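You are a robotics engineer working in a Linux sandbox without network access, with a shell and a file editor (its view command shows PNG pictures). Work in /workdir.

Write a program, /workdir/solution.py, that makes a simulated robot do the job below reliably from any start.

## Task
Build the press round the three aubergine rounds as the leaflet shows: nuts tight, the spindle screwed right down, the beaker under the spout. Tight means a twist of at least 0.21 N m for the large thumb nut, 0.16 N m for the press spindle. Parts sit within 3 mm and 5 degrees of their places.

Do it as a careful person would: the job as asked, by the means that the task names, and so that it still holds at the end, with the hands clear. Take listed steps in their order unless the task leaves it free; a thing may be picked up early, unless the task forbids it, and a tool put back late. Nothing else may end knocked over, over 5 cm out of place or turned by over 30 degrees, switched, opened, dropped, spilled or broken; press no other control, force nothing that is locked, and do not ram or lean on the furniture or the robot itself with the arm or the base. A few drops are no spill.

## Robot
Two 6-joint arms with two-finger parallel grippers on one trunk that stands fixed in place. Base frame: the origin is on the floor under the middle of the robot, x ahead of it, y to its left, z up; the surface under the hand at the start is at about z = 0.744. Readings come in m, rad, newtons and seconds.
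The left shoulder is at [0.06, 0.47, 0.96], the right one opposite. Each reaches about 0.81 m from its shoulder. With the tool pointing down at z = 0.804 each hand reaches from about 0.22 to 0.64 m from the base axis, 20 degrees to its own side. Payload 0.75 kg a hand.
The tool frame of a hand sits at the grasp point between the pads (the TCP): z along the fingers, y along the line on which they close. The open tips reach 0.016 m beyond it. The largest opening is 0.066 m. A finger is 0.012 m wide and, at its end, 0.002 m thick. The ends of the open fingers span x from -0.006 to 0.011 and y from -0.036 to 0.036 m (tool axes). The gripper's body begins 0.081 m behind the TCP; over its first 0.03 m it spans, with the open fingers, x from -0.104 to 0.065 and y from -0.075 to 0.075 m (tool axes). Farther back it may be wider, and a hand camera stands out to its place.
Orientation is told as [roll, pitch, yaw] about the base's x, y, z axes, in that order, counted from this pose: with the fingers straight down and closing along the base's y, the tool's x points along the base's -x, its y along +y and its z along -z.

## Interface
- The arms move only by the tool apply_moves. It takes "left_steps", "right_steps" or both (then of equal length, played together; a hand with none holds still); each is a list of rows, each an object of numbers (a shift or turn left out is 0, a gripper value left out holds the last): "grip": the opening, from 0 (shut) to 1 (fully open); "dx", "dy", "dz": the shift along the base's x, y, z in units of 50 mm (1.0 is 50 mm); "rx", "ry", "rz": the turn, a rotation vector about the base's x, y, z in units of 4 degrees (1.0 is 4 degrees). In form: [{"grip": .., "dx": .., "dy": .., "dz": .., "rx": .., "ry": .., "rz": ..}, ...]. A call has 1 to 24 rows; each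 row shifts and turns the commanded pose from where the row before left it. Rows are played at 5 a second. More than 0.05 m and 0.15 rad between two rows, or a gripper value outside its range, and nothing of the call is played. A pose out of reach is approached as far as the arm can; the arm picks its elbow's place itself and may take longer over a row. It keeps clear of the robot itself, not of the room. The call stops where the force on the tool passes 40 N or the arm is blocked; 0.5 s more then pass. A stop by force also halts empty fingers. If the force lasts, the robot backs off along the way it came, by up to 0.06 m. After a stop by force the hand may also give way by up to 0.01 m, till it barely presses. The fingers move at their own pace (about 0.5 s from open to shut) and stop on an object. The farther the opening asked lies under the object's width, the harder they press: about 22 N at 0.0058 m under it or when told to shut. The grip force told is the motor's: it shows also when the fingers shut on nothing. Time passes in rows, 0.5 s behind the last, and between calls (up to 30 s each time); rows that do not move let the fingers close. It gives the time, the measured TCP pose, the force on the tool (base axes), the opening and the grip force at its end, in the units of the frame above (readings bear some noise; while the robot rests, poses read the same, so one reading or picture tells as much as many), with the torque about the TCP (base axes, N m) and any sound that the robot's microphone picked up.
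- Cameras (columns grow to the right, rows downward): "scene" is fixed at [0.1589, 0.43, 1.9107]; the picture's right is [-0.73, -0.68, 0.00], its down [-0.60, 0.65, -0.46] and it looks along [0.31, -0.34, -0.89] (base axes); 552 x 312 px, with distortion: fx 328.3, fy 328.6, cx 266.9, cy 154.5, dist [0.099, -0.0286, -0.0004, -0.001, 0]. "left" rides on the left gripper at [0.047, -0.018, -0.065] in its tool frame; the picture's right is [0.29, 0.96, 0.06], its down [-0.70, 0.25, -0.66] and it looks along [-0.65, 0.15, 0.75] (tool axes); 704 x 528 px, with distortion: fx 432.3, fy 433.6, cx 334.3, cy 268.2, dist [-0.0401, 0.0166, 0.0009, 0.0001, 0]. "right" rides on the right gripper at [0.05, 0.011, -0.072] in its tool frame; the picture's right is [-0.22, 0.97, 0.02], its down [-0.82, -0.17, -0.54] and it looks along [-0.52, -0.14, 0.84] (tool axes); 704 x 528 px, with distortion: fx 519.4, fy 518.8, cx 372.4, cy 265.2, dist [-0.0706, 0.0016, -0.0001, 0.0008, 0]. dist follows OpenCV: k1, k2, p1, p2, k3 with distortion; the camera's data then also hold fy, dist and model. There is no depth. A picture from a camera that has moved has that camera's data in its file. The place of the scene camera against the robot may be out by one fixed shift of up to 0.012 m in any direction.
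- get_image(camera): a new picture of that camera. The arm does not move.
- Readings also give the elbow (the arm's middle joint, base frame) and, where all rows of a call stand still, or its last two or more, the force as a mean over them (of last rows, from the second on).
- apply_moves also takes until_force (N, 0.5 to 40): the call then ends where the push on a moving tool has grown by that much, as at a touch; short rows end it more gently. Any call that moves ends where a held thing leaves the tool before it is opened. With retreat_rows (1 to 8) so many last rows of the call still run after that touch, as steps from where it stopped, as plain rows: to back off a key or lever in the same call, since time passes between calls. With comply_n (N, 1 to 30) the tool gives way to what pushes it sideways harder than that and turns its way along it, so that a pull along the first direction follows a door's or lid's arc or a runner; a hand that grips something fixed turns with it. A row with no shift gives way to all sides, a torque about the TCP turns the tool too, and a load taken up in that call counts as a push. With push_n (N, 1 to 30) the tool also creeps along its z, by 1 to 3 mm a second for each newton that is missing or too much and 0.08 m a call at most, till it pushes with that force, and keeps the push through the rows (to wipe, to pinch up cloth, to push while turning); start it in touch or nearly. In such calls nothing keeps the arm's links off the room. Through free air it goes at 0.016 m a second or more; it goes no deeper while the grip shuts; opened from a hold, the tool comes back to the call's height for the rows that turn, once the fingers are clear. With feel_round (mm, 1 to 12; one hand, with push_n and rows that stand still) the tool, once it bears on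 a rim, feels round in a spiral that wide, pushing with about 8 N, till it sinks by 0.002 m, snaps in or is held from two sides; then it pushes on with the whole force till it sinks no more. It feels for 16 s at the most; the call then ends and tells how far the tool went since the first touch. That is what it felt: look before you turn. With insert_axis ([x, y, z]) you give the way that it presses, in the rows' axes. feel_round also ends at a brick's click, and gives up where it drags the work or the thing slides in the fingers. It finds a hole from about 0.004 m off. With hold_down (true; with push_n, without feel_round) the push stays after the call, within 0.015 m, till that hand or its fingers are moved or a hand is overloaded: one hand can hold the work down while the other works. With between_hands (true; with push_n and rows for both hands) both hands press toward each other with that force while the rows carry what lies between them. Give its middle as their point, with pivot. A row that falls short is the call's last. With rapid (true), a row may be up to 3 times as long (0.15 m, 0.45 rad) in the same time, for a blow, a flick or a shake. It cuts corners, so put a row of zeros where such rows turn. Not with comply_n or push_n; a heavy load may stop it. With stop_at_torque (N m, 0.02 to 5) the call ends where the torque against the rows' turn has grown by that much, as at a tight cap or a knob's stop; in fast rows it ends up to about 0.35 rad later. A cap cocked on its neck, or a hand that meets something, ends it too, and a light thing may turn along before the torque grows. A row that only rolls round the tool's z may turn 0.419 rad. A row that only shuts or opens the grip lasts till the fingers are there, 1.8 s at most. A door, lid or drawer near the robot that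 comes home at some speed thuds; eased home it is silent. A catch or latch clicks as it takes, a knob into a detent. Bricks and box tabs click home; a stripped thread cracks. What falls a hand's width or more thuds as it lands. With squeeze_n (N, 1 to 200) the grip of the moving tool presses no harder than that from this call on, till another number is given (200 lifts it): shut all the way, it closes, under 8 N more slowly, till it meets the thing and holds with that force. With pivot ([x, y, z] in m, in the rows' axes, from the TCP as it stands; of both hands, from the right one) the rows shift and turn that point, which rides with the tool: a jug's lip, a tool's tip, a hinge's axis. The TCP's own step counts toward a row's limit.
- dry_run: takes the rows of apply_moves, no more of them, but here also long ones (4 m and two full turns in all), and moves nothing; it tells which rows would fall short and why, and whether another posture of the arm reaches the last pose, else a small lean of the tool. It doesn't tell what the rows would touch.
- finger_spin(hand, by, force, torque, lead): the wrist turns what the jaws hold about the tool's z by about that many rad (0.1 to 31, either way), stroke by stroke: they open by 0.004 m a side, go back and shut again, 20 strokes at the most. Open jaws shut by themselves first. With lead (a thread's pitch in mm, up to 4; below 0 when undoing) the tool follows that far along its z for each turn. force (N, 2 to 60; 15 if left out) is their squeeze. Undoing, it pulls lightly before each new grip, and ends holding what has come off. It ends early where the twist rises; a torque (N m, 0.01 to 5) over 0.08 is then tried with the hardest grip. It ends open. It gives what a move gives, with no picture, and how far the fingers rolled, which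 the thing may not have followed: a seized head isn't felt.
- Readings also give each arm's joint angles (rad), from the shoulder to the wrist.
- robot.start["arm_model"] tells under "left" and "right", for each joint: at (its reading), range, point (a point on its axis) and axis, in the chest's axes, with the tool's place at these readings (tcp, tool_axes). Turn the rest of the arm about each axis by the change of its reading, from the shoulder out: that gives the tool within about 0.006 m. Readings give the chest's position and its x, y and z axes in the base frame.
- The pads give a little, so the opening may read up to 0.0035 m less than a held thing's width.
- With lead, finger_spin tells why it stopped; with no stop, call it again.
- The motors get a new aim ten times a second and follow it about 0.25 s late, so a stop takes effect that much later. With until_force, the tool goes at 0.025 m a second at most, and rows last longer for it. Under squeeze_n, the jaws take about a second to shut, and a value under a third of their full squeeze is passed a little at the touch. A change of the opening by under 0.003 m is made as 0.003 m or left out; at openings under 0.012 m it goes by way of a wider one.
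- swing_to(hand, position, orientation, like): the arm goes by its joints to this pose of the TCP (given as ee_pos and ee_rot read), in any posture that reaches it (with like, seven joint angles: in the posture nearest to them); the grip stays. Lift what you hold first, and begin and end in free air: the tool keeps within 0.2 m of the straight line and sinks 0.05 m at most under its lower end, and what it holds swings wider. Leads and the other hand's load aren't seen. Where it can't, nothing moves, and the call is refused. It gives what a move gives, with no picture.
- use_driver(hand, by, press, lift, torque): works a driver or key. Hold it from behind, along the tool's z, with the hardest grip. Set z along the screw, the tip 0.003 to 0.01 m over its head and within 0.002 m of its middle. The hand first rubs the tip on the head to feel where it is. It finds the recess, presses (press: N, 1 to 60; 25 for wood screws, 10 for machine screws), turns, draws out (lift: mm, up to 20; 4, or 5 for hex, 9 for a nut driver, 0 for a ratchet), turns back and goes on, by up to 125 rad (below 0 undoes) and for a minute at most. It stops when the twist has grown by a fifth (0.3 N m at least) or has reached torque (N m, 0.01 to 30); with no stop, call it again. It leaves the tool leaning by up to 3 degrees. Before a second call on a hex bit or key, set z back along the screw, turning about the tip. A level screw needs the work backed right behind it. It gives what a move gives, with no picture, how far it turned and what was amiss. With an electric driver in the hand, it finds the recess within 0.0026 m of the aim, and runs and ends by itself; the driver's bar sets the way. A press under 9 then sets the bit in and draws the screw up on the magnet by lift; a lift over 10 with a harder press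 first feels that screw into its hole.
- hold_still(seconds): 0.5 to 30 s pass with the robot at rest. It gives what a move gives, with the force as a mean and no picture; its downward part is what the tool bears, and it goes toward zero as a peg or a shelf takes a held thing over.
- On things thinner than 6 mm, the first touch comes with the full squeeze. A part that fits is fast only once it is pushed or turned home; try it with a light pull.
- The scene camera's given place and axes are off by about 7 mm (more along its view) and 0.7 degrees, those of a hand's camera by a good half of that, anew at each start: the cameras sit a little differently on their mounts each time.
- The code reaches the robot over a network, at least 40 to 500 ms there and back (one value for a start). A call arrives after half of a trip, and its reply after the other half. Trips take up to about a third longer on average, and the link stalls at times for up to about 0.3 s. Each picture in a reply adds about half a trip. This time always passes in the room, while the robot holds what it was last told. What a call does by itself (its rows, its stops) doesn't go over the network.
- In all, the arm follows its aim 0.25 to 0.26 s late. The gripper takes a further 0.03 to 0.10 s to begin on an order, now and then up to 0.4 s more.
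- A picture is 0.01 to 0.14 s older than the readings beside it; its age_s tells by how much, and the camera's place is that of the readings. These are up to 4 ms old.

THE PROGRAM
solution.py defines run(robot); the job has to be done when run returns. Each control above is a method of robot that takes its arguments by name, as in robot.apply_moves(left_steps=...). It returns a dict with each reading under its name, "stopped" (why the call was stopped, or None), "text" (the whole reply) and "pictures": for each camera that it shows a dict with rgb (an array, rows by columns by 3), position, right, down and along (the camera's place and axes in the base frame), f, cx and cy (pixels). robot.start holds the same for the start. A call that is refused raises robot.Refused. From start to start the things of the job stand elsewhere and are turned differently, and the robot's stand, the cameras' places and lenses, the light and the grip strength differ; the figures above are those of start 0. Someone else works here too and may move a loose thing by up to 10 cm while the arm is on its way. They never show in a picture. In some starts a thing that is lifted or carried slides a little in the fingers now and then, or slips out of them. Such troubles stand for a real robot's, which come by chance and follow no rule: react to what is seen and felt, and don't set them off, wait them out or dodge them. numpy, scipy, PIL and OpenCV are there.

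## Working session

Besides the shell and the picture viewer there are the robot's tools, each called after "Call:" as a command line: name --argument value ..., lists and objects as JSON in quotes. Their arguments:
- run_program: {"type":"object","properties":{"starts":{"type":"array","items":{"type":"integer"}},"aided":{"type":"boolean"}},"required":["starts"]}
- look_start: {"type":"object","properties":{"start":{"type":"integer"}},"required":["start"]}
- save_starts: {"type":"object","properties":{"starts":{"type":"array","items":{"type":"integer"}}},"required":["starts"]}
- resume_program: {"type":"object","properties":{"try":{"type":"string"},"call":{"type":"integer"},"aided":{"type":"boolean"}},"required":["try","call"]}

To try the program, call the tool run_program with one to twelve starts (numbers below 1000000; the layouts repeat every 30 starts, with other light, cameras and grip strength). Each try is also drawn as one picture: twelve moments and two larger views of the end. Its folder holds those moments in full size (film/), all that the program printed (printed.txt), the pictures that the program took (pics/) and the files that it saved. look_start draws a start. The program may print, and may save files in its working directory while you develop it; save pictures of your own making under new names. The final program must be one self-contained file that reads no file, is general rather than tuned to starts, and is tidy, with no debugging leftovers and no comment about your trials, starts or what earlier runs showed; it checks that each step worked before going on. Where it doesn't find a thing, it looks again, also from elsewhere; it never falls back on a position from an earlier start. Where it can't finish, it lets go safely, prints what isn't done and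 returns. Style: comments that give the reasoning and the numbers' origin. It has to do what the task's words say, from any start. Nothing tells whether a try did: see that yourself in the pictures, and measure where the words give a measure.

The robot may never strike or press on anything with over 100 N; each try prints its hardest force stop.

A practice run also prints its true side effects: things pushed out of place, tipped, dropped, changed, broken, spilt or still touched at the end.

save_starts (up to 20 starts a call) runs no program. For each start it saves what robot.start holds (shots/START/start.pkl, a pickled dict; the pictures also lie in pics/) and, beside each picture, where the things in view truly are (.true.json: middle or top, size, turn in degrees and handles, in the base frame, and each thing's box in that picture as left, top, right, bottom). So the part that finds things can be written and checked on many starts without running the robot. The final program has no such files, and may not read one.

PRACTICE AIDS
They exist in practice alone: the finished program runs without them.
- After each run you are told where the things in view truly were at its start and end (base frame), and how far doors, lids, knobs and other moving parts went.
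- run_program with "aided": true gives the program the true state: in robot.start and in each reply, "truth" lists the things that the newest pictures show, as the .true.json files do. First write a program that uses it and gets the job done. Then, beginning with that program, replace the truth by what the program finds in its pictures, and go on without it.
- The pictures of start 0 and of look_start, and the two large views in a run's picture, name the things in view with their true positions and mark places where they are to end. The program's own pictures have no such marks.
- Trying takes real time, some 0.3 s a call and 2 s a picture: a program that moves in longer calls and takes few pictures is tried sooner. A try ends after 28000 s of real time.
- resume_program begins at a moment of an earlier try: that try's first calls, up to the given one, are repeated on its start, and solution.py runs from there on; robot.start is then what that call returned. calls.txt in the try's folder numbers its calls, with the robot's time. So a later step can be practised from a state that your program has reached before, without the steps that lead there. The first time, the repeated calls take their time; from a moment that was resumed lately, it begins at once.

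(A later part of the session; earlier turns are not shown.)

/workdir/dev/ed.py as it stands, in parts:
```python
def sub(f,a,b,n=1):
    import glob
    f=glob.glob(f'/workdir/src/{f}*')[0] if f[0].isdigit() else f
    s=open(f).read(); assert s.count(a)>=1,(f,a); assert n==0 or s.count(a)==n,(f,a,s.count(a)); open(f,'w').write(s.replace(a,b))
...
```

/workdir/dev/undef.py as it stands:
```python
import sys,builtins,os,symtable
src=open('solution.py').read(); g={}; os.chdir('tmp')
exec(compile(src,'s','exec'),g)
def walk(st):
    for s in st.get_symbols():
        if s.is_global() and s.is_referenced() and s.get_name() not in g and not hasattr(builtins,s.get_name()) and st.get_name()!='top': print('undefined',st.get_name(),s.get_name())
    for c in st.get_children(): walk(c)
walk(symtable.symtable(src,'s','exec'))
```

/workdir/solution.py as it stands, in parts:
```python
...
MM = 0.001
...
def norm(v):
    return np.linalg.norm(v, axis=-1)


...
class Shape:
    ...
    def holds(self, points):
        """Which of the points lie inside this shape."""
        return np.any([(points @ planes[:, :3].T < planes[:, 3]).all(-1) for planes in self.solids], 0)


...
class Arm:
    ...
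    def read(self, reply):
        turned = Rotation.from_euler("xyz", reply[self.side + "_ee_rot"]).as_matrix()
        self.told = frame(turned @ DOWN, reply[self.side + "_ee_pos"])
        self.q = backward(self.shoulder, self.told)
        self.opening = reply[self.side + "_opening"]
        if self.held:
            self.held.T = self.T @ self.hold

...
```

```bash
cd /workdir && grep -n "12 \* MM" src/80*; grep -n "def handhold" -A50 src/80*; cat src/90*
```

```text
92:        if norm(part.middle[:2] - (self.press.T @ part.kind.places)[:, :2, 3]).min() < 12 * MM:
207:        return gap(arm.T, tool(drop))[2] < 12 * MM
280:    def handhold(self, arm, goal, opening):
281-        """The best grip low on the arm's own post for sliding the press, and the step to make."""
282-        mm = self.press.shape.mm
283-        toward, lean, height = (grid.ravel() for grid in np.meshgrid(
284-            np.arange(-40, 111, 10) * DEG, np.arange(20, 76, 5) * DEG, (82, 90, 98, 110)))
285-        posts = np.outer(height, UP * mm) + arm.sign * POST_Y * mm * EY
286-        step = put(goal, posts[0]) - put(self.press.T, posts[0])
287-        poses = frames(leaned(-arm.sign * toward, lean), put(self.press.T, posts))
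288-        heights = Heights([body for body in self.bodies if body not in self.built], self.table)
289-        built = cKDTree(np.concatenate([put(body.T, skin(body.shape.corners, 7 * MM)) for body in self.built]))
290-        on_the_way = [shift(*share * step) @ poses for share in np.linspace(0, 1, 9)]
291-        ends = [T @ shift(*share * BEFORE_POST[:3, 3]) for T in on_the_way[::8] for share in (0, 0.5, 1)]
292-        cost = np.max([strain(arm, T, opening - 20, heights, 0) for T in on_the_way]
293-                      + [strain(arm, T, opening, heights, 0) for T in ends], 0)
294-        # From the side, a finger gets behind the post. The higher the grip, the sooner the press tips.
295-        cost += np.cos(toward) + 0.03 * (height - height.min())
296-        for T in (poses, self.press.T @ inv(goal) @ on_the_way[-1]):
297-            apart = built.query(put(T, hand_points(opening)[1]), distance_upper_bound=0.02)[0].min(1)
298-            cost += np.interp(apart / MM, (3, 4, 11), (HOPELESS, 15, 0))
299-        if cost.min() > HOPELESS:
300-            raise Mishap(f"the {arm.side} hand finds no hold on the press")
301-        return poses[cost.argmin()], step
302-
303-    def slide_press(self, goal):
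304-        """Slide the press on its board with a hand on each post, or on the sleeve round it."""
305-        opening = 44 if len(self.built) > 4 else 36
306-        posts = np.multiply([(0, POST_Y, 0), (0, -POST_Y, 0)], self.press.shape.mm)
307-        for near_enough in (8, 8, 12, 18, 25):
308-            if norm(put(goal, posts) - put(self.press.T, posts)).max() < near_enough * MM:
309-                return
310-            holds = {arm: self.handhold(arm, goal, opening) for arm in self.rig.arms}
311-            self.park(self.rig.right)
312-            for arm, (pose, _) in holds.items():
313-                arm.grip(opening * MM)
314-                self.move(arm, pose @ BEFORE_POST)
315-                self.hover(arm, pose @ BEFORE_POST, 3 * MM)
316-                self.go(arm, pose, touching=True)
317-                note("handhold", arm.side, pose[:3, 2], leeway(arm.joints(pose)), gap(arm.T, pose) * 1000)
318-            for arm in holds:
319-                arm.grip(0)
320-            starts, steps = np.array([arm.T for arm in holds]), np.array([step for _, step in holds.values()])
321-            done = 0 * steps
322-            # The soft arms trail their load: ask for that much more, and then take the strain off.
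323-            for more, pace in ((1, 0.006), (2, 1), (0, 1)):
324-                aims = starts.copy()
325-                aims[:, :3, 3] += done + more * (steps - done)
326-                count = int(norm(steps).max() / pace) + 2
327-                paths = {arm: list(arm.joints(np.linspace(frame(T[:3, :3], arm.T[:3, 3]), T, count)[1:]))
328-                         for arm, T in zip(holds, aims)}
329-                through = self.rig.play(paths, touching=True)
330-                done = (np.array([arm.T for arm in holds]) - starts)[:, :3, 3] * [1, 1, 0]
# ---------------------------------------------------------------- the job

# Where the press may be built: mm ahead and to the left of its place, and degrees turned. Its middle stays
# 45 mm behind the board's edge, and its foot clear of the racks.
WORK_PLACES = ((-90, 0, 0), (-92, 15, 10), (-95, 20, 19))
# Pictures that show too little make a fit's arithmetic fail; new ones mend that like any mishap.
SETBACKS = Mishap, ValueError, IndexError


class Builder(Handler):
    """Works through the steps, checks each, and mends what goes wrong."""

    def __init__(self, rig):
        super().__init__(rig)
        self.astray, self.orders = [], {}
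        self.steps = [("find the base", self.survey), ("find the parts", self.take_stock),
                      ("build the press", self.plan_steps)]

    def plan_steps(self):
        """The press stands at the edge of reach, so it is drawn nearer, built, and slid back to where it stood."""
        nearer, self.orders = self.work_place()
        self.steps.append(("draw the press nearer", self.slide_press, nearer))
        self.steps.append(("check the board", self.check_board, self.board.T))
        for kind, places in self.orders.items():
            for count, place in enumerate(places, 1):
                stack = [other for other in places[:count] if norm((other - place)[:2, 3]) < MM]
                self.steps.append((f"fit {kind.name}", self.fit, kind, stack))
                if kind.pitch:
                    self.steps.append((f"tighten {kind.name}", self.tighten, kind, place))
        self.steps.insert(-1, ("slide the press back", self.slide_press, self.press.T))

    def work_place(self):
        """Where the hands can best reach into the press, and the order of each kind's places there."""
        options = []
        for x, y, yaw in WORK_PLACES:
            press = self.board.T @ shift(*np.multiply((x, y), self.board.shape.mm)) @ turn(UP, yaw * DEG)
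            bodies, orders, total = [self.board, Body(self.press.shape, press)], {}, 0.15 * yaw
            for kind in self.kinds:
                orders[kind], costs = easiest_order(self.rig.arms, kind, press, bodies)
                bodies += [Body(kind.shape, press @ place) for place in kind.places]
                total += sum(costs)
            options.append((total, press, orders))
        note("work places", [option[0] for option in options])
        return min(options, key=lambda option: option[0])[1:]

    def check_board(self, before):
        """If the board has slid along with the press, what lies on it has to be found anew."""
        note("board moved", gap(self.board.T, before) * 1000)
        if norm(gap(self.board.T, before)[:2] / (2.5, 4)) > MM:
            self.take_stock()
        else:
            self.board.T = before

    def part_at(self, place):
        return next((part for part in self.parts if part.place is place), None)

    def examine(self, first, parts, play=0.0):
        """Look how a stack of parts sits in the press. Returns them from the lowest one that is amiss on.

        If anything seems amiss, the other arm gives a second opinion, on the press's own place too.
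        """
        *lower, top = parts
        # The seams in a stack are faint, but the top one's height vouches for that of the others.
        spreads = [doubt((1, 1, 0.05), 0.01)] * len(lower) + [doubt((1, 1, 2.5), 0.8, lever=top.T[:3, 3] - top.middle)]
        for arm in (first, first.other):
            self.park(arm.other)
            if arm is not first:
                self.find_press(arm, (2, 8, 40))
            pictures = self.inspect(arm, top.sample(), [0.17 + top.kind.radius] * 2, 40 * DEG, top)
            self.register(pictures)
            unseen = [part for part, spread in zip(parts, spreads)
                      if not self.follow_part(pictures, part, spread, self.hung_up(part))]
            amiss = list(itertools.dropwhile(lambda part: self.sits(part, play), parts))
            if top not in unseen and not amiss:
                return []
        if unseen:
            raise Lost(unseen[-1])
        return amiss

    def hung_up(self, part):
        """Poses in which a part may have stuck on its way down from the mouth of its fit."""
        heights = np.arange((part.kind.entry or 0) - part.place[2, 3], 0.03, -0.03)
        return [self.press.T @ part.place @ shift(z=height) for height in heights]

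    def sits(self, part, play=0.0):
        """Whether a part is in its place, or at most so much above it."""
        kind, goal = part.kind, self.press.T @ part.place
        above = np.clip((part.middle - put(goal, kind.middle))[2], 0, play)
        off, askew = kind.misfit(part.T, shift(z=above) @ goal)
        note("checked", off * 1000, askew / DEG, put(inv(goal), part.T[:3, 3]) * 1000)
        # Where no fit vouches for the task's 3 mm, twice the pictures' error of 0.4 mm is kept in hand.
        return off < (3 if kind.drop else 2.2) * MM + play / 10 and askew < 4.5 * DEG

    def put_aside(self, arm):
        """Set the held part on the table: in a way that it will stay in if possible, else just as it hangs."""
        part = arm.held
        self.park(arm.other)
        for rests in (part.kind.steady, [shift(z=2 * MM) @ part.kind.lying(DOWN @ arm.hold[:3, :3])]):
            spots = self.spots(part, self.heights(part), rests)
            costs = [self.best_turn(arm, spot, 0.025)[0] for spot in spots]
            if min(costs, default=99) < HOPELESS:
                return self.set_down(arm, spots[np.argmin(costs)])
        raise Mishap(f"there is no room to put the {part.kind.name} down")

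    def lifting(self, part):
        """The best way to take a part, wherever it is to go."""
        return first_leg(self.rig.arms, part, None, 0, self.heights(part), ())

    def clear_away(self, part):
        leg = self.lifting(part)
        self.locate(leg.arm, part, leg.pose)
        leg = self.lifting(part)
        self.pick(part, leg)
        if leg.arm.held:
            self.put_aside(leg.arm)

    def fetch(self, kind, place):
        """Get a part of this kind into a hand that can fit it."""
        loose = [part for part in self.parts if part.kind is kind and part.place is None]
        if not loose:
            self.hunt(kind, put(self.board.T, [0.12, 0.35 if kind.side == "left" else -0.3, 0]))
            loose = self.parts[-1:]
        # One that lies amiss in the press is in the way of any other, and whatever lies on it is in its way.
        strays = [part for part in loose if norm((part.middle - self.press.T[:3, 3])[:2]) < 0.1]
        strays.sort(key=lambda part: part.middle[2])
        while len(strays) > 1:
            self.clear_away(strays.pop())
        legs = {part: self.plan(part, place) for part in strays or loose}
        part = min(legs, key=lambda part: legs[part].cost)
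        leg = legs[part]
        # A loose neighbour is put aside if that is less trouble than reaching past it.
        for other in self.around(part.middle, 0.1)[2:]:
            if leg.cost > 2 * REGRIP and other is not part and other.place is None:
                freed = self.plan(part, place, other)
                note("freed of", other.kind.name, leg.cost, freed.cost, self.lifting(other).cost)
                if freed.cost + REGRIP + self.lifting(other).cost / 2 < leg.cost:
                    self.clear_away(other)
                    leg = freed
        for _ in range(5):
            self.locate(leg.arm, part, leg.pose)
            leg = self.plan(part, place)
            self.pick(part, leg)
            if leg.arm.held and leg.spot is None:
                return leg.arm
            if leg.arm.held:
                self.set_down(leg.arm, leg.spot)
            leg = self.plan(part, place)
        raise Mishap(f"the {kind.name} does not come into a good grip")

    def fit(self, kind, stack):
        """Have a part sit in each place of a stack. A screwed one only has to stand on its thread."""
        arm = self.rig.left
        for place in stack:
            if not self.part_at(place):
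                try:
                    arm = self.fetch(kind, place)
                    part = self.insert(arm, place)
                except Slipped as slip:
                    # If that was right over its place, it may well have slid home.
                    part = slip.part
                    if part.kind is not kind or norm(part.middle[:2] - (self.press.T @ place)[:2, 3]) > 8 * MM:
                        raise
                    print(f"Checking: {slip} over its place.")
                # Threads take hold some five turns from home.
                part.place, part.T = place, self.press.T @ place @ shift(z=5.5 * kind.pitch)
        amiss = self.examine(arm.other, [self.part_at(place) for place in stack], kind.drop if kind.pitch else 0)
        for part in amiss:
            part.place = None
        if amiss:
            raise Mishap(f"the {kind.name} does not sit in its place")

    def tighten(self, kind, place):
        if not self.part_at(place):
            self.fit(kind, [place])
        part = self.part_at(place)
        tight = self.screw(part)
        if self.examine(self.nearer_arm(part.middle).other, [part]) or not tight:
            raise Mishap(f"the {kind.name} is not tight")

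    def recover(self):
        """Get the hands empty and clear, and find what has gone astray."""
        for arm, way in itertools.product(self.rig.arms, [self.put_aside] * 4 + [self.let_go]):
            try:
                if arm.held:
                    way(arm)
            except SETBACKS as mishap:
                self.mind(mishap)
        for arm in self.rig.arms:
            self.park(arm)
        while self.astray:
            part = self.astray.pop()
            if self.missing(part.kind):
                self.hunt(part.kind, part.middle)

    def restack(self):
        """The rounds lie loose, so a sleeve or hoop that went wrong over them may have pushed them."""
        if any(step[0] in ("fit sleeve", "fit hoop") for step in self.steps[:1]):
            self.fit(self.kinds[0], self.orders[self.kinds[0]])

    def mind(self, mishap):
        """If a part was lost, forget its place and remember to look for it."""
        if isinstance(mishap, Lost) and mishap.part in self.parts:
            self.parts.remove(mishap.part)
            self.astray.append(mishap.part)

    def persist(self, step, *arguments):
        """Do a step; after a setback, clear up and begin it again."""
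        trouble = None
        for _ in range(6):
            try:
                if trouble:
                    print(f"Mending: {trouble}.")
                    self.recover()
                    self.restack()
                return step(*arguments)
            except SETBACKS as mishap:
                note("MISHAP", mishap, [l.split()[-1] for l in traceback.format_exc().split("\n") if l.startswith("  File")])
                self.mind(mishap)
                trouble = mishap
        raise trouble

    def build(self):
        try:
            while self.steps:
                self.persist(*self.steps[0][1:])
                del self.steps[0]
                checkpoint(self)
        except SETBACKS as mishap:
            print(f"Stopped: {mishap}. Not done:", ", ".join(step[0] for step in self.steps))
        try:
            self.persist(self.recover)
        except SETBACKS as mishap:
            print(f"The hands could not be cleared: {mishap}")


def run(robot):
    Builder(Rig(robot)).build()
```

```bash
cd /workdir && sed -n 75,125p src/80_handling.py && cmp solution.py tmp/final_052.py && diff -r src tmp/src_052 && echo same; grep -n "aside" src/*.py | head -20; cat dev/ed.py
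```

```text
                arm.learn_lag(0.1)
                self.go(arm, leg.pose, touching=True)
        note("at grasp", gap(arm.T, leg.pose) * 1000)
        arm.grip(0, part.kind.squeeze)
        note("gripped", arm.opening * 1000, grasp.width * 1000, gap(arm.T, leg.pose) * 1000)
        # Taken at a slant, the part may or may not have tipped into the grip.
        tipped = leg.pose @ inv(grasp.tool)
        slant = min((gap(T, tipped) for T in part.T @ part.kind.likes), key=norm)
        arm.held, arm.hold = part, inv(leg.pose) @ nudged(tipped, slant / 2)
        load = shoulder_load(arm.q, part.kind.weight)
        if grasp.cost == DRAG:
            # One N m less is about 6 cm nearer.
            arm.follow([arm.q, *self.way_nearer(arm, load - 1)], touching=True)
            self.release(arm, 6 * MM).missed.clear()
            return
        if load > LIFTABLE + 0.1:
            arm.follow([arm.q, *self.way_nearer(arm, LIFTABLE)], touching=True)
        if norm(part.middle[:2] - (self.press.T @ part.kind.places)[:, :2, 3]).min() < 12 * MM:
            self.unseat(arm)
        if not arm.follow(arm.lifted(arm.q, np.array([6, 12, 18, 25, 25]) * MM)):
            self.let_go(arm)
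            raise Mishap(f"the {part.kind.name} does not come up")
        if abs(arm.opening - grasp.width) > 4.5 * MM:
            raise Mishap(f"the {part.kind.name} does not lie right in the fingers")
        part.missed.clear()

    def unseat(self, arm):
        """Free a part that is taken from its place: level it, or it would jam, and draw it from under the spout."""
        kind, T = arm.held.kind, arm.T @ arm.hold
        out = self.press.T[:3, :3] @ [0 if kind.entry else kind.aside, 0, 3 * MM]
        upright = np.cross(T[:3, 2] * T[2, 2], UP)
        if abs(T[2, 2]) > np.cos(15 * DEG):
            arm.go(nudged(T, np.r_[out, upright]) @ inv(arm.hold), 0.006, touching=True)

    def measure(self, arm, at_press=True):
        """See how the held part sits, with the other hand's camera from two sides and with its own."""
        part = arm.held
        points = part.sample()
        # The picture has to show what lies just under the part, too.
        points = np.r_[points, points[np.argsort(points[:, 2])[:4]] - 3 * MM * UP]
        pictures = self.inspect(arm.other, points, [0.16 + part.kind.radius] * 2, 35 * DEG, part) + [arm.look()]
        if at_press and not self.register(pictures):
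            self.find_press(arm.other, (2, 8, 40))
        spread = doubt((1.3, 0.9, 1.3), (1, 2, 1), arm.T, part.T[:3, 3] - put(arm.T, PAD))
        # It may have swung down about the line between the pads. If it isn't seen, the worst is assumed.
        swung = [arm.T @ shift(*PAD) @ turn(EY, a * DEG) @ shift(*-PAD) @ arm.hold for a in range(-100, 101, 25)]
        swung = [T for T in swung if put(T, part.kind.middle)[2] < part.middle[2] - 3 * MM]
        seen = self.follow_part(pictures, part, spread, swung)
        if not seen:
            part.T = min(swung, key=lambda T: put(T, part.kind.middle)[2], default=part.T)
        arm.hold = inv(arm.T) @ part.T
same
src/10_geometry.py:211:        aside = np.cross(T, across) / far
src/10_geometry.py:214:        out = np.where(sees_a & sees_b, middle, aside * np.sign(dot(aside, middle)))
src/10_geometry.py:218:        P = P + radius * (aside * np.sqrt(1 - k * k) + across / far * k)
src/60_room.py:215:        aside, lean, roll, far = (grid.ravel() for grid in np.meshgrid(
src/60_room.py:219:        R = leaned(heading((targets - arm.shoulder).T) + aside, lean, roll)
src/62_kinds.py:23:    places: x, y, z and turn in the press. It comes in at the height `clear`, goes down `aside` off its place,
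src/62_kinds.py:31:                 entry=None, aside=0, drop=0, squeeze=FULL_SQUEEZE, weight=0,
src/62_kinds.py:45:        self.clear, self.aside, self.drop = clear * shape.mm, aside * shape.mm, drop * shape.mm
src/62_kinds.py:114:             clear=stave_top + 13, entry=FLOOR, aside=-3, drop=6, steady=(0, 2)),
src/62_kinds.py:136:             [(-90.5, 0, 5.4, 0)], clear=25, aside=-18, squeeze=10),
src/80_handling.py:104:        out = self.press.T[:3, :3] @ [0 if kind.entry else kind.aside, 0, 3 * MM]
src/80_handling.py:165:        def tool(height, aside=0.0):
src/80_handling.py:166:            return self.press.T @ place @ shift(aside, 0, height) @ like @ inv(arm.hold)
src/80_handling.py:174:            planned = tool(clear, kind.aside)
src/80_handling.py:177:            ends = np.array([tool(clear, kind.aside), tool(kind.drop)])
src/80_handling.py:183:        self.hover(arm, tool(clear, kind.aside))
src/80_handling.py:184:        self.go(arm, tool(low, kind.aside), 0.016)
src/90_job.py:94:    def put_aside(self, arm):
src/90_job.py:115:            self.put_aside(leg.arm)
src/90_job.py:131:        # A loose neighbour is put aside if that is less trouble than reaching past it.
def sub(f,a,b,n=1):
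    import glob
    f=glob.glob(f'/workdir/src/{f}*')[0] if f[0].isdigit() else f
    s=open(f).read(); assert s.count(a)>=1,(f,a); assert n==0 or s.count(a)==n,(f,a,s.count(a)); open(f,'w').write(s.replace(a,b))
def fn(f,name,new):
    """replace def/class `name` (with decorators kept) by new text"""
    import glob,re
    f=glob.glob(f'/workdir/src/{f}*')[0] if f[0].isdigit() else f
    L=open(f).read().split('\n'); idx=[i for i,l in enumerate(L) if re.match(rf'\s*(def|class) {name}\b',l)]; assert len(idx)==1,(name,idx)
    i=idx[0]; ind=len(L[i])-len(L[i].lstrip()); j=i+1
    while j<len(L) and (not L[j].strip() or len(L[j])-len(L[j].lstrip())>ind): j+=1
    while not L[j-1].strip(): j-=1
    new=new.strip('\n')
    if not new:
        while j<len(L) and not L[j].strip(): j+=1
    open(f,'w').write('\n'.join(L[:i]+([new] if new else [])+L[j:]))
```

```bash
cd /workdir && python - <<'E'
exec(open('dev/ed.py').read())
sub('80',"[:, :2, 3]).min() < 12 * MM:\n            self.unseat","[:, :2, 3]).min() < 12 * MM - part.kind.aside:\n            self.unseat")
sub('80',"""            for more, pace in ((1, 0.006), (2, 1), (0, 1)):
""","""            for more in (1, 2, 0):
""")
sub('80',"""                count = int(norm(steps).max() / pace) + 2
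""","""                # Rows of 4 mm, for a jolt could shift the rounds and the plate, which only friction holds.
                count = int(more * norm(steps - done).max() / (4 * MM)) + 2
""")
sub('80',"0.03 * (height - height.min())","0.08 * (height - height.min())")
E
python final.py; python dev/undef.py; diff solution.py tmp/final_052.py; grep -n "def play" -A62 src/50*; awk 'length>120' solution.py | head
```

```text
never read: {'run', '_'}
2539 lines
2060c2060
<         if norm(part.middle[:2] - (self.press.T @ part.kind.places)[:, :2, 3]).min() < 12 * MM - part.kind.aside:
---
>         if norm(part.middle[:2] - (self.press.T @ part.kind.places)[:, :2, 3]).min() < 12 * MM:
2257c2257
<         cost += np.cos(toward) + 0.08 * (height - height.min())
---
>         cost += np.cos(toward) + 0.03 * (height - height.min())
2284c2284
<             for more in (1, 2, 0):
---
>             for more, pace in ((1, 0.006), (2, 1), (0, 1)):
2287,2288c2287
<                 # Rows of 4 mm, for a jolt could shift the rounds and the plate, which only friction holds.
<                 count = int(more * norm(steps - done).max() / (4 * MM)) + 2
---
>                 count = int(norm(steps).max() / pace) + 2
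232:    def play(self, paths, touching=False, **options):
233-        """Lead arms along joint paths together. Tells whether they got through without a stop."""
234-        before = {arm: arm.q for arm in paths}
235-        through = self.send({arm: arm.rows(arm.aims(path)) for arm, path in paths.items()}, **options)
236-        for arm in paths:
237-            trace(arm, paths[arm], touching, through)
238-            if through and not touching:
239-                arm.learn_lag(abs(arm.q - before[arm]).max())
240-        return through
241-
242-    def send(self, rows, **options):
243-        length = max(map(len, rows.values()))
244-        for first in range(0, length, 24):
245-            reply = self.call("apply_moves", **options, **{
246-                arm.side + "_steps": (steps + [{"dx": 0.0}] * (length - len(steps)))[first:first + 24]
247-                for arm, steps in rows.items()})
248-            cut_short = reply["stopped"] or "out of reach" in reply["text"]
249-            for arm in rows if cut_short else ():
250-                arm.aim = arm.q.copy()
251-                arm.lag_doubt[:6, :6] += doubt(4, 0.6) ** 2
252-                if not reply["stopped"]:
253-                    note("SHORT", [k + str(v) for k, v in reply.items() if "out of reach" in k])
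254-                    arm.reset_aim()
255-            for arm in rows:
256-                if arm.held and (arm.opening < 0.6 * MM or "left the tool" in (reply["stopped"] or "")):
257-                    part, arm.held = arm.held, None
258-                    raise Slipped(part)
259-            if cut_short:
260-                return False
261-        return True
262-
263-    def scene(self):
264-        return Picture(self.robot.get_image(camera="scene")["pictures"]["scene"])
265-
266-
267-def fit_faults(arms, press, sightings):
268-    """Set both arms' faults and the press's pose so that all pictures agree. Returns the press's size factor.
269-
270-    Each sighting is a picture, the press's pose in its camera's frame, and the information on that pose.
271-    """
272-    weights = []
273-    for picture, _, information in sightings:
274-        # Beside the picture's own noise, an arm's pose is good to 0.4 mm and 0.1 degrees at the camera.
275-        noise = doubt(0.4, 0.1, lever=press.T[:3, 3] - picture.eye)
276-        weights.append(np.linalg.inv(np.linalg.cholesky(noise @ noise.T + 6 * np.linalg.inv(information + np.eye(6)))))
277-    # The press stands level, and that fixes the frame.
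278-    sizes = np.r_[0.03, 0.03, 0.03, 0.0001, 0.0001, 0.2, 0.05, FAULT_SIZES, FAULT_SIZES]
279-
280-    def misfits(x):
281-        x, out = x * sizes, []
282-        for (picture, seen, _), weight in zip(sightings, weights):
283-            faults = x[7:].reshape(2, -1)[arms.index(picture.arm)]
284-            camera = picture.arm.true_pose(picture.q, faults) @ picture.arm.camera(faults)
285-            out.append(weight @ gap(camera @ frame(seen[:3, :3], seen[:3, 3] * (1 + x[6])), nudged(press.T, x[:6])))
286-        return np.array(out)
287-
288-    x = np.zeros(len(sizes))
289-    for tolerance in (100, 20, 6, 6, 6):
290-        now = misfits(x)
291-        trust = 1 / (1 + (norm(now)[:, None] / tolerance) ** 2)
292-        J = np.array([((misfits(x + 1e-4 * d) - now) * trust).ravel() for d in np.eye(len(x))]).T / 1e-4
293-        x -= np.linalg.solve(J.T @ J + np.eye(len(x)), J.T @ (now * trust).ravel() + x)
294-    x *= sizes
```

```bash
cd /workdir && cp solution.py tmp/final_053.py && cp -r src tmp/src_053 && python -c "import ast;ast.parse(open('solution.py').read())"
```

```text
(no output)
```

Call:
run_program --starts '[216,217,218,219,220,221,222,223]'

```text
start 216: the program ran to its end; ended at 3079 s after 1303 calls; force stops 0; side effects: none; picture: runs/054_start216/film.png
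truly, at the start (base frame, m): aubergine round middle [0.432, -0.163, 0.758], turned -76.0 degrees; aubergine round middle [0.459, -0.218, 0.758], turned -92.0 degrees; aubergine round middle [0.455, -0.301, 0.758], turned -92.0 degrees; post sleeve middle [0.594, -0.297, 0.773], turned 178.0 degrees; post sleeve middle [0.515, -0.301, 0.773], turned -2.0 degrees; press hoop middle [0.654, -0.231, 0.756], turned 99.0 degrees; press stave middle [0.474, 0.193, 0.796], turned 87.0 degrees; press stave middle [0.476, 0.249, 0.796], turned 88.0 degrees; press stave middle [0.478, 0.304, 0.796], turned 89.0 degrees; press stave middle [0.481, 0.359, 0.796], turned -92.0 degrees; press stave middle [0.537, 0.191, 0.796], turned -90.0 degrees; press stave middle [0.517, 0.233, 0.796], turned 94.0 degrees; press stave middle [0.52, 0.295, 0.796], turned 95.0 degrees; press stave middle [0.543, 0.357, 0.796], turned 88.0 degrees; pressing plate middle [0.532, -0.232, 0.768], turned 11.0 degrees; press crossbar middle [0.6, 0.452, 0.755], turned 109.0 degrees
truly, at the end (base frame, m): post sleeve middle [0.548, -0.051, 0.832], turned 150.0 degrees; post sleeve middle [0.554, 0.106, 0.832], turned -77.0 degrees; press hoop middle [0.551, 0.027, 0.861], turned 88.0 degrees; press stave middle [0.509, 0.028, 0.849], turned -93.0 degrees; press stave middle [0.55, -0.015, 0.849], turned -3.0 degrees; press stave middle [0.52, -0.001, 0.849], turned -47.0 degrees; press stave middle [0.523, 0.058, 0.849], turned -137.0 degrees; press stave middle [0.553, 0.07, 0.849], turned 178.0 degrees; pressing plate middle [0.551, 0.027, 0.886], turned -36.0 degrees; press crossbar middle [0.552, 0.026, 0.932], turned -93.0 degrees; drip beaker middle [0.468, 0.03, 0.773], turned -19.0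 degrees; large thumb nut middle [0.555, 0.105, 0.947], turned 91.0 degrees; large thumb nut middle [0.548, -0.052, 0.947], turned 77.0 degrees; press spindle middle [0.552, 0.026, 0.94], turned 62.0 degrees

start 217: the program ran to its end; ended at 3252 s after 1387 calls; force stops 0; side effects: none; picture: runs/054_start217/film.png
truly, at the start (base frame, m): aubergine round middle [0.418, -0.181, 0.754], turned -114.0 degrees; aubergine round middle [0.434, -0.278, 0.754], turned -92.0 degrees; aubergine round middle [0.432, -0.362, 0.754], turned -92.0 degrees; post sleeve middle [0.63, -0.489, 0.746], turned -169.0 degrees; post sleeve middle [0.485, -0.476, 0.758], turned -58.0 degrees; press hoop middle [0.632, -0.286, 0.752], turned 74.0 degrees; press stave middle [0.445, 0.136, 0.793], turned -92.0 degrees; press stave middle [0.446, 0.192, 0.793], turned 88.0 degrees; press stave middle [0.424, 0.245, 0.793], turned 90.0 degrees; press stave middle [0.45, 0.304, 0.793], turned -92.0 degrees; press stave middle [0.508, 0.135, 0.793], turned -91.0 degrees; press stave middle [0.51, 0.19, 0.793], turned 88.0 degrees; press stave middle [0.511, 0.246, 0.793], turned 88.0 degrees; press stave middle [0.513, 0.302, 0.793], turned 88.0 degrees; pressing plate middle [0.515, -0.297, 0.765], turned -6.0 degrees; press crossbar middle [0.581, 0.216, 0.753], turned 111.0 degrees
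truly, at the end (base frame, m): aubergine round middle [0.522, -0.032, 0.823], turned -80.0 degrees; post sleeve middle [0.525, 0.047, 0.829], turned -143.0 degrees; press hoop middle [0.522, -0.033, 0.859], turned 88.0 degrees; press stave middle [0.553, -0.003, 0.847], turned 134.0 degrees; press stave middle [0.479, -0.032, 0.847], turned 88.0 degrees; press stave middle [0.491, -0.062, 0.847], turned 133.0 degrees; press stave middle [0.521, -0.075, 0.847], turned 178.0 degrees; press stave middle [0.493, -0.002, 0.847], turned 43.0 degrees; press stave middle [0.565, -0.034, 0.847], turned -91.0 degrees; press stave middle [0.523, 0.01, 0.847], turned 178.0 degrees; pressing plate middle [0.523, -0.033, 0.883], turned -7.0 degrees; press crossbar middle [0.522, -0.033, 0.93], turned 89.0 degrees; drip beaker middle [0.438, -0.031, 0.769], turned -97.0 degrees; large thumb nut middle [0.524, 0.046, 0.945], turned -156.0 degrees; large thumb nut middle [0.52, -0.112, 0.945], turned 114.0 degrees; press spindle middle [0.522, -0.033, 0.938], turned 29.0 degrees
Mending: the spindle does not sit in its place.

start 218: the program ran to its end; ended at 3335 s after 1372 calls; force stops 0; side effects: none; picture: runs/054_start218/film.png
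truly, at the start (base frame, m): aubergine round middle [0.47, -0.178, 0.752], turned -100.0 degrees; aubergine round middle [0.478, -0.256, 0.752], turned -90.0 degrees; aubergine round middle [0.477, -0.341, 0.752], turned -90.0 degrees; post sleeve middle [0.551, -0.34, 0.767], turned -174.0 degrees; post sleeve middle [0.603, -0.455, 0.743], turned 176.0 degrees; press hoop middle [0.718, -0.37, 0.75], turned 94.0 degrees; press stave middle [0.477, 0.168, 0.791], turned 90.0 degrees; press stave middle [0.477, 0.225, 0.791], turned 87.0 degrees; press stave middle [0.478, 0.282, 0.791], turned 90.0 degrees; press stave middle [0.478, 0.339, 0.791], turned -90.0 degrees; press stave middle [0.542, 0.167, 0.791], turned 90.0 degrees; press stave middle [0.542, 0.224, 0.791], turned 90.0 degrees; press stave middle [0.542, 0.281, 0.791], turned 90.0 degrees; press stave middle [0.542, 0.339, 0.791], turned 90.0 degrees; pressing plate middle [0.586, -0.234, 0.762], turned 153.0 degrees; press crossbar middle [0.627, 0.271, 0.751], turned -77.0 degrees
truly, at the end (base frame, m): post sleeve middle [0.559, -0.082, 0.828], turned 178.0 degrees; post sleeve middle [0.563, 0.08, 0.828], turned -52.0 degrees; press hoop middle [0.56, 0.0, 0.858], turned 89.0 degrees; press stave middle [0.528, -0.03, 0.846], turned 134.0 degrees; press stave middle [0.53, 0.031, 0.846], turned 43.0 degrees; press stave middle [0.516, 0.0, 0.846], turned -92.0 degrees; press stave middle [0.559, -0.045, 0.846], turned -2.0 degrees; press stave middle [0.561, 0.043, 0.846], turned -3.0 degrees; pressing plate middle [0.56, 0.0, 0.884], turned 166.0 degrees; press crossbar middle [0.559, 0.0, 0.931], turned -92.0 degrees; drip beaker middle [0.475, 0.002, 0.767], turned 108.0 degrees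; large thumb nut middle [0.562, 0.08, 0.946], turned 73.0 degrees; large thumb nut middle [0.558, -0.082, 0.946], turned 42.0 degrees; press spindle middle [0.559, 0.0, 0.94], turned 87.0 degrees

start 219: the program ran to its end; ended at 3400 s after 1392 calls; force stops 0; side effects: none; picture: runs/054_start219/film.png
truly, at the start (base frame, m): aubergine round middle [0.497, -0.119, 0.759], turned 82.0 degrees; aubergine round middle [0.478, -0.222, 0.759], turned -89.0 degrees; aubergine round middle [0.479, -0.306, 0.759], turned -89.0 degrees; post sleeve middle [0.607, -0.398, 0.763], turned 93.0 degrees; post sleeve middle [0.688, -0.377, 0.774], turned -105.0 degrees; press hoop middle [0.678, -0.251, 0.757], turned -66.0 degrees; press stave middle [0.473, 0.191, 0.797], turned 94.0 degrees; press stave middle [0.448, 0.237, 0.797], turned 94.0 degrees; press stave middle [0.496, 0.293, 0.797], turned 75.0 degrees; press stave middle [0.471, 0.359, 0.797], turned -89.0 degrees; press stave middle [0.512, 0.205, 0.797], turned 83.0 degrees; press stave middle [0.536, 0.248, 0.797], turned 91.0 degrees; press stave middle [0.535, 0.303, 0.797], turned 91.0 degrees; press stave middle [0.535, 0.359, 0.797], turned 91.0 degrees; pressing plate middle [0.56, -0.229, 0.769], turned 28.0 degrees; press crossbar middle [0.615, 0.465, 0.752], turned -9.0 degrees
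truly, at the end (base frame, m): aubergine round middle [0.557, 0.031, 0.861], turned 9.0 degrees; aubergine round middle [0.557, 0.03, 0.828], turned -12.0 degrees; aubergine round middle [0.557, 0.029, 0.844], turned 1.0 degrees; post sleeve middle [0.562, 0.105, 0.833], turned -169.0 degrees; post sleeve middle [0.561, -0.053, 0.833], turned -24.0 degrees; press hoop middle [0.561, 0.027, 0.863], turned -90.0 degrees; press stave middle [0.518, 0.026, 0.851], turned 88.0 degrees; press stave middle [0.591, -0.004, 0.851], turned 45.0 degrees; press stave middle [0.531, 0.057, 0.851], turned -135.0 degrees; press stave middle [0.591, 0.057, 0.851], turned -45.0 degrees; press stave middle [0.53, -0.004, 0.851], turned 135.0 degrees; press stave middle [0.603, 0.026, 0.851], turned 90.0 degrees; press stave middle [0.561, 0.069, 0.851], turned 179.0 degrees; press stave middle [0.56, -0.017, 0.851], turned 180.0 degrees; pressing plate middle [0.56, 0.027, 0.888], turned 44.0 degrees; press crossbar middle [0.561, 0.025, 0.935], turned -90.0 degrees

start 220: the program ran to its end; ended at 3555 s after 1486 calls; force stops 0; side effects: none; picture: runs/054_start220/film.png
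truly, at the start (base frame, m): aubergine round middle [0.483, -0.172, 0.767], turned -38.0 degrees; aubergine round middle [0.477, -0.246, 0.767], turned -91.0 degrees; aubergine round middle [0.475, -0.334, 0.767], turned -91.0 degrees; post sleeve middle [0.527, -0.359, 0.782], turned -147.0 degrees; post sleeve middle [0.577, -0.417, 0.782], turned -11.0 degrees; press hoop middle [0.709, -0.254, 0.765], turned -53.0 degrees; press stave middle [0.484, 0.188, 0.807], turned 89.0 degrees; press stave middle [0.485, 0.246, 0.807], turned 86.0 degrees; press stave middle [0.487, 0.305, 0.807], turned 89.0 degrees; press stave middle [0.488, 0.363, 0.807], turned -91.0 degrees; press stave middle [0.55, 0.186, 0.807], turned 89.0 degrees; press stave middle [0.528, 0.227, 0.807], turned -104.0 degrees; press stave middle [0.553, 0.303, 0.807], turned 87.0 degrees; press stave middle [0.554, 0.362, 0.807], turned 89.0 degrees; pressing plate middle [0.576, -0.259, 0.777], turned 44.0 degrees; press crossbar middle [0.641, 0.285, 0.766], turned -95.0 degrees
truly, at the end (base frame, m): post sleeve middle [0.566, -0.069, 0.845], turned -158.0 degrees; post sleeve middle [0.57, 0.096, 0.845], turned -67.0 degrees; press hoop middle [0.568, 0.014, 0.876], turned -91.0 degrees; press stave middle [0.522, 0.014, 0.863], turned 89.0 degrees; press stave middle [0.536, 0.046, 0.863], turned 44.0 degrees; press stave middle [0.6, 0.045, 0.863], turned -47.0 degrees; press stave middle [0.598, -0.019, 0.863], turned 44.0 degrees; press stave middle [0.567, -0.031, 0.863], turned -2.0 degrees; press stave middle [0.535, -0.018, 0.863], turned -45.0 degrees; press stave middle [0.569, 0.058, 0.863], turned 179.0 degrees; press stave middle [0.612, 0.012, 0.863], turned 89.0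 degrees; pressing plate middle [0.566, 0.013, 0.902], turned 13.0 degrees; press crossbar middle [0.567, 0.013, 0.951], turned -92.0 degrees; drip beaker middle [0.479, 0.016, 0.782], turned -60.0 degrees; large thumb nut middle [0.569, 0.096, 0.966], turned 59.0 degrees; large thumb nut middle [0.566, -0.07, 0.966], turned -17.0 degrees
Mending: the stave does not go in.

start 221: the program ran to its end; ended at 3074 s after 1382 calls; force stops 0; side effects: none; picture: runs/054_start221/film.png
truly, at the start (base frame, m): aubergine round middle [0.494, -0.083, 0.769], turned -162.0 degrees; aubergine round middle [0.51, -0.21, 0.769], turned -88.0 degrees; aubergine round middle [0.513, -0.295, 0.769], turned -88.0 degrees; post sleeve middle [0.658, -0.396, 0.772], turned -63.0 degrees; post sleeve middle [0.572, -0.311, 0.784], turned -39.0 degrees; press hoop middle [0.774, -0.326, 0.765], turned -101.0 degrees; press stave middle [0.47, 0.21, 0.808], turned 80.0 degrees; press stave middle [0.463, 0.271, 0.808], turned 72.0 degrees; press stave middle [0.489, 0.325, 0.808], turned -85.0 degrees; press stave middle [0.487, 0.382, 0.808], turned -88.0 degrees; press stave middle [0.557, 0.214, 0.808], turned 92.0 degrees; press stave middle [0.531, 0.266, 0.808], turned -91.0 degrees; press stave middle [0.533, 0.32, 0.808], turned 94.0 degrees; press stave middle [0.551, 0.384, 0.808], turned 92.0 degrees; pressing plate middle [0.589, -0.213, 0.779], turned 157.0 degrees; press crossbar middle [0.616, 0.27, 0.768], turned 105.0 degrees
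truly, at the end (base frame, m): aubergine round middle [0.582, 0.048, 0.839], turned -26.0 degrees; post sleeve middle [0.585, -0.034, 0.845], turned -37.0 degrees; post sleeve middle [0.582, 0.128, 0.845], turned -78.0 degrees; press hoop middle [0.583, 0.047, 0.875], turned -89.0 degrees; press stave middle [0.539, 0.046, 0.863], turned 91.0 degrees; press stave middle [0.551, 0.078, 0.863], turned 47.0 degrees; press stave middle [0.583, 0.004, 0.863], turned 1.0 degrees; press stave middle [0.553, 0.016, 0.863], turned 136.0 degrees; press stave middle [0.582, 0.091, 0.863], turned -179.0 degrees; pressing plate middle [0.582, 0.049, 0.9], turned 98.0 degrees; press crossbar middle [0.583, 0.046, 0.948], turned 91.0 degrees; drip beaker middle [0.498, 0.046, 0.784], turned 75.0 degrees; large thumb nut middle [0.581, 0.128, 0.962], turned 155.0 degrees; large thumb nut middle [0.584, -0.033, 0.962], turned 23.0 degrees; press spindle middle [0.583, 0.046, 0.956], turned 16.0 degrees

start 222: the program ran to its end; ended at 3314 s after 1423 calls; force stops 0; side effects: none; picture: runs/054_start222/film.png
truly, at the start (base frame, m): aubergine round middle [0.431, -0.136, 0.754], turned -35.0 degrees; aubergine round middle [0.433, -0.221, 0.754], turned -94.0 degrees; aubergine round middle [0.427, -0.31, 0.754], turned -94.0 degrees; post sleeve middle [0.55, -0.355, 0.77], turned 81.0 degrees; post sleeve middle [0.495, -0.296, 0.77], turned 64.0 degrees; press hoop middle [0.629, -0.245, 0.752], turned -144.0 degrees; press stave middle [0.463, 0.215, 0.794], turned 86.0 degrees; press stave middle [0.468, 0.274, 0.794], turned 86.0 degrees; press stave middle [0.472, 0.333, 0.794], turned 86.0 degrees; press stave middle [0.477, 0.392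, 0.794], turned -94.0 degrees; press stave middle [0.53, 0.21, 0.794], turned 87.0 degrees; press stave middle [0.535, 0.269, 0.794], turned 89.0 degrees; press stave middle [0.539, 0.328, 0.794], turned 86.0 degrees; press stave middle [0.543, 0.387, 0.794], turned 86.0 degrees; pressing plate middle [0.512, -0.218, 0.765], turned 179.0 degrees; press crossbar middle [0.625, 0.296, 0.753], turned -72.0 degrees
truly, at the end (base frame, m): post sleeve middle [0.546, 0.12, 0.833], turned 22.0 degrees; press hoop middle [0.538, 0.036, 0.864], turned -96.0 degrees; press stave middle [0.502, 0.008, 0.851], turned 129.0 degrees; press stave middle [0.493, 0.041, 0.851], turned 84.0 degrees; press stave middle [0.533, -0.009, 0.851], turned -6.0 degrees; press stave middle [0.51, 0.072, 0.851], turned -141.0 degrees; press stave middle [0.543, 0.081, 0.851], turned 173.0 degrees; pressing plate middle [0.537, 0.037, 0.89], turned 128.0 degrees; press crossbar middle [0.538, 0.035, 0.94], turned -96.0 degrees; drip beaker middle [0.45, 0.046, 0.77], turned 112.0 degrees; large thumb nut middle [0.529, -0.047, 0.955], turned -70.0 degrees; large thumb nut middle [0.547, 0.119, 0.955], turned 123.0 degrees; press spindle middle [0.538, 0.035, 0.948], turned 3.0 degrees
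Mending: the beaker does not sit in its place.

start 223: the program ran to its end; ended at 2961 s after 1346 calls; force stops 0; side effects: none; picture: runs/054_start223/film.png
truly, at the start (base frame, m): aubergine round middle [0.437, -0.201, 0.753], turned 158.0 degrees; aubergine round middle [0.465, -0.297, 0.753], turned -87.0 degrees; aubergine round middle [0.469, -0.385, 0.753], turned -87.0 degrees; post sleeve middle [0.654, -0.42, 0.768], turned -47.0 degrees; post sleeve middle [0.542, -0.38, 0.768], turned -48.0 degrees; press hoop middle [0.693, -0.288, 0.751], turned -93.0 degrees; press stave middle [0.44, 0.138, 0.793], turned -89.0 degrees; press stave middle [0.436, 0.197, 0.793], turned 93.0 degrees; press stave middle [0.459, 0.247, 0.793], turned 79.0 degrees; press stave middle [0.43, 0.314, 0.793], turned -87.0 degrees; press stave middle [0.506, 0.142, 0.793], turned 93.0 degrees; press stave middle [0.503, 0.2, 0.793], turned 93.0 degrees; press stave middle [0.5, 0.259, 0.793], turned 93.0 degrees; press stave middle [0.473, 0.323, 0.793], turned 95.0 degrees; pressing plate middle [0.544, -0.298, 0.764], turned 15.0 degrees; press crossbar middle [0.566, 0.418, 0.75], turned -100.0 degrees
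truly, at the end (base frame, m): aubergine round middle [0.534, -0.03, 0.825], turned 163.0 degrees; aubergine round middle [0.535, -0.03, 0.843], turned -71.0 degrees; post sleeve middle [0.536, -0.113, 0.831], turned -14.0 degrees; post sleeve middle [0.533, 0.053, 0.831], turned -119.0 degrees; press hoop middle [0.534, -0.031, 0.862], turned -89.0 degrees; press stave middle [0.58, -0.03, 0.85], turned -88.0 degrees; press stave middle [0.503, -0.064, 0.85], turned -43.0 degrees; press stave middle [0.501, 0.0, 0.85], turned 47.0 degrees; press stave middle [0.536, -0.076, 0.85], turned 1.0 degrees; press stave middle [0.489, -0.032, 0.85], turned 92.0 degrees; press stave middle [0.533, 0.014, 0.85], turned -178.0 degrees; pressing plate middle [0.534, -0.03, 0.889], turned 4.0 degrees; press crossbar middle [0.535, -0.031, 0.938], turned 91.0 degrees; drip beaker middle [0.445, -0.032, 0.768], turned -179.0 degrees; large thumb nut middle [0.536, -0.114, 0.953], turned 49.0 degrees; large thumb nut middle [0.533, 0.053, 0.953], turned 31.0 degrees
Mending: the crossbar has slipped out of the fingers.
```

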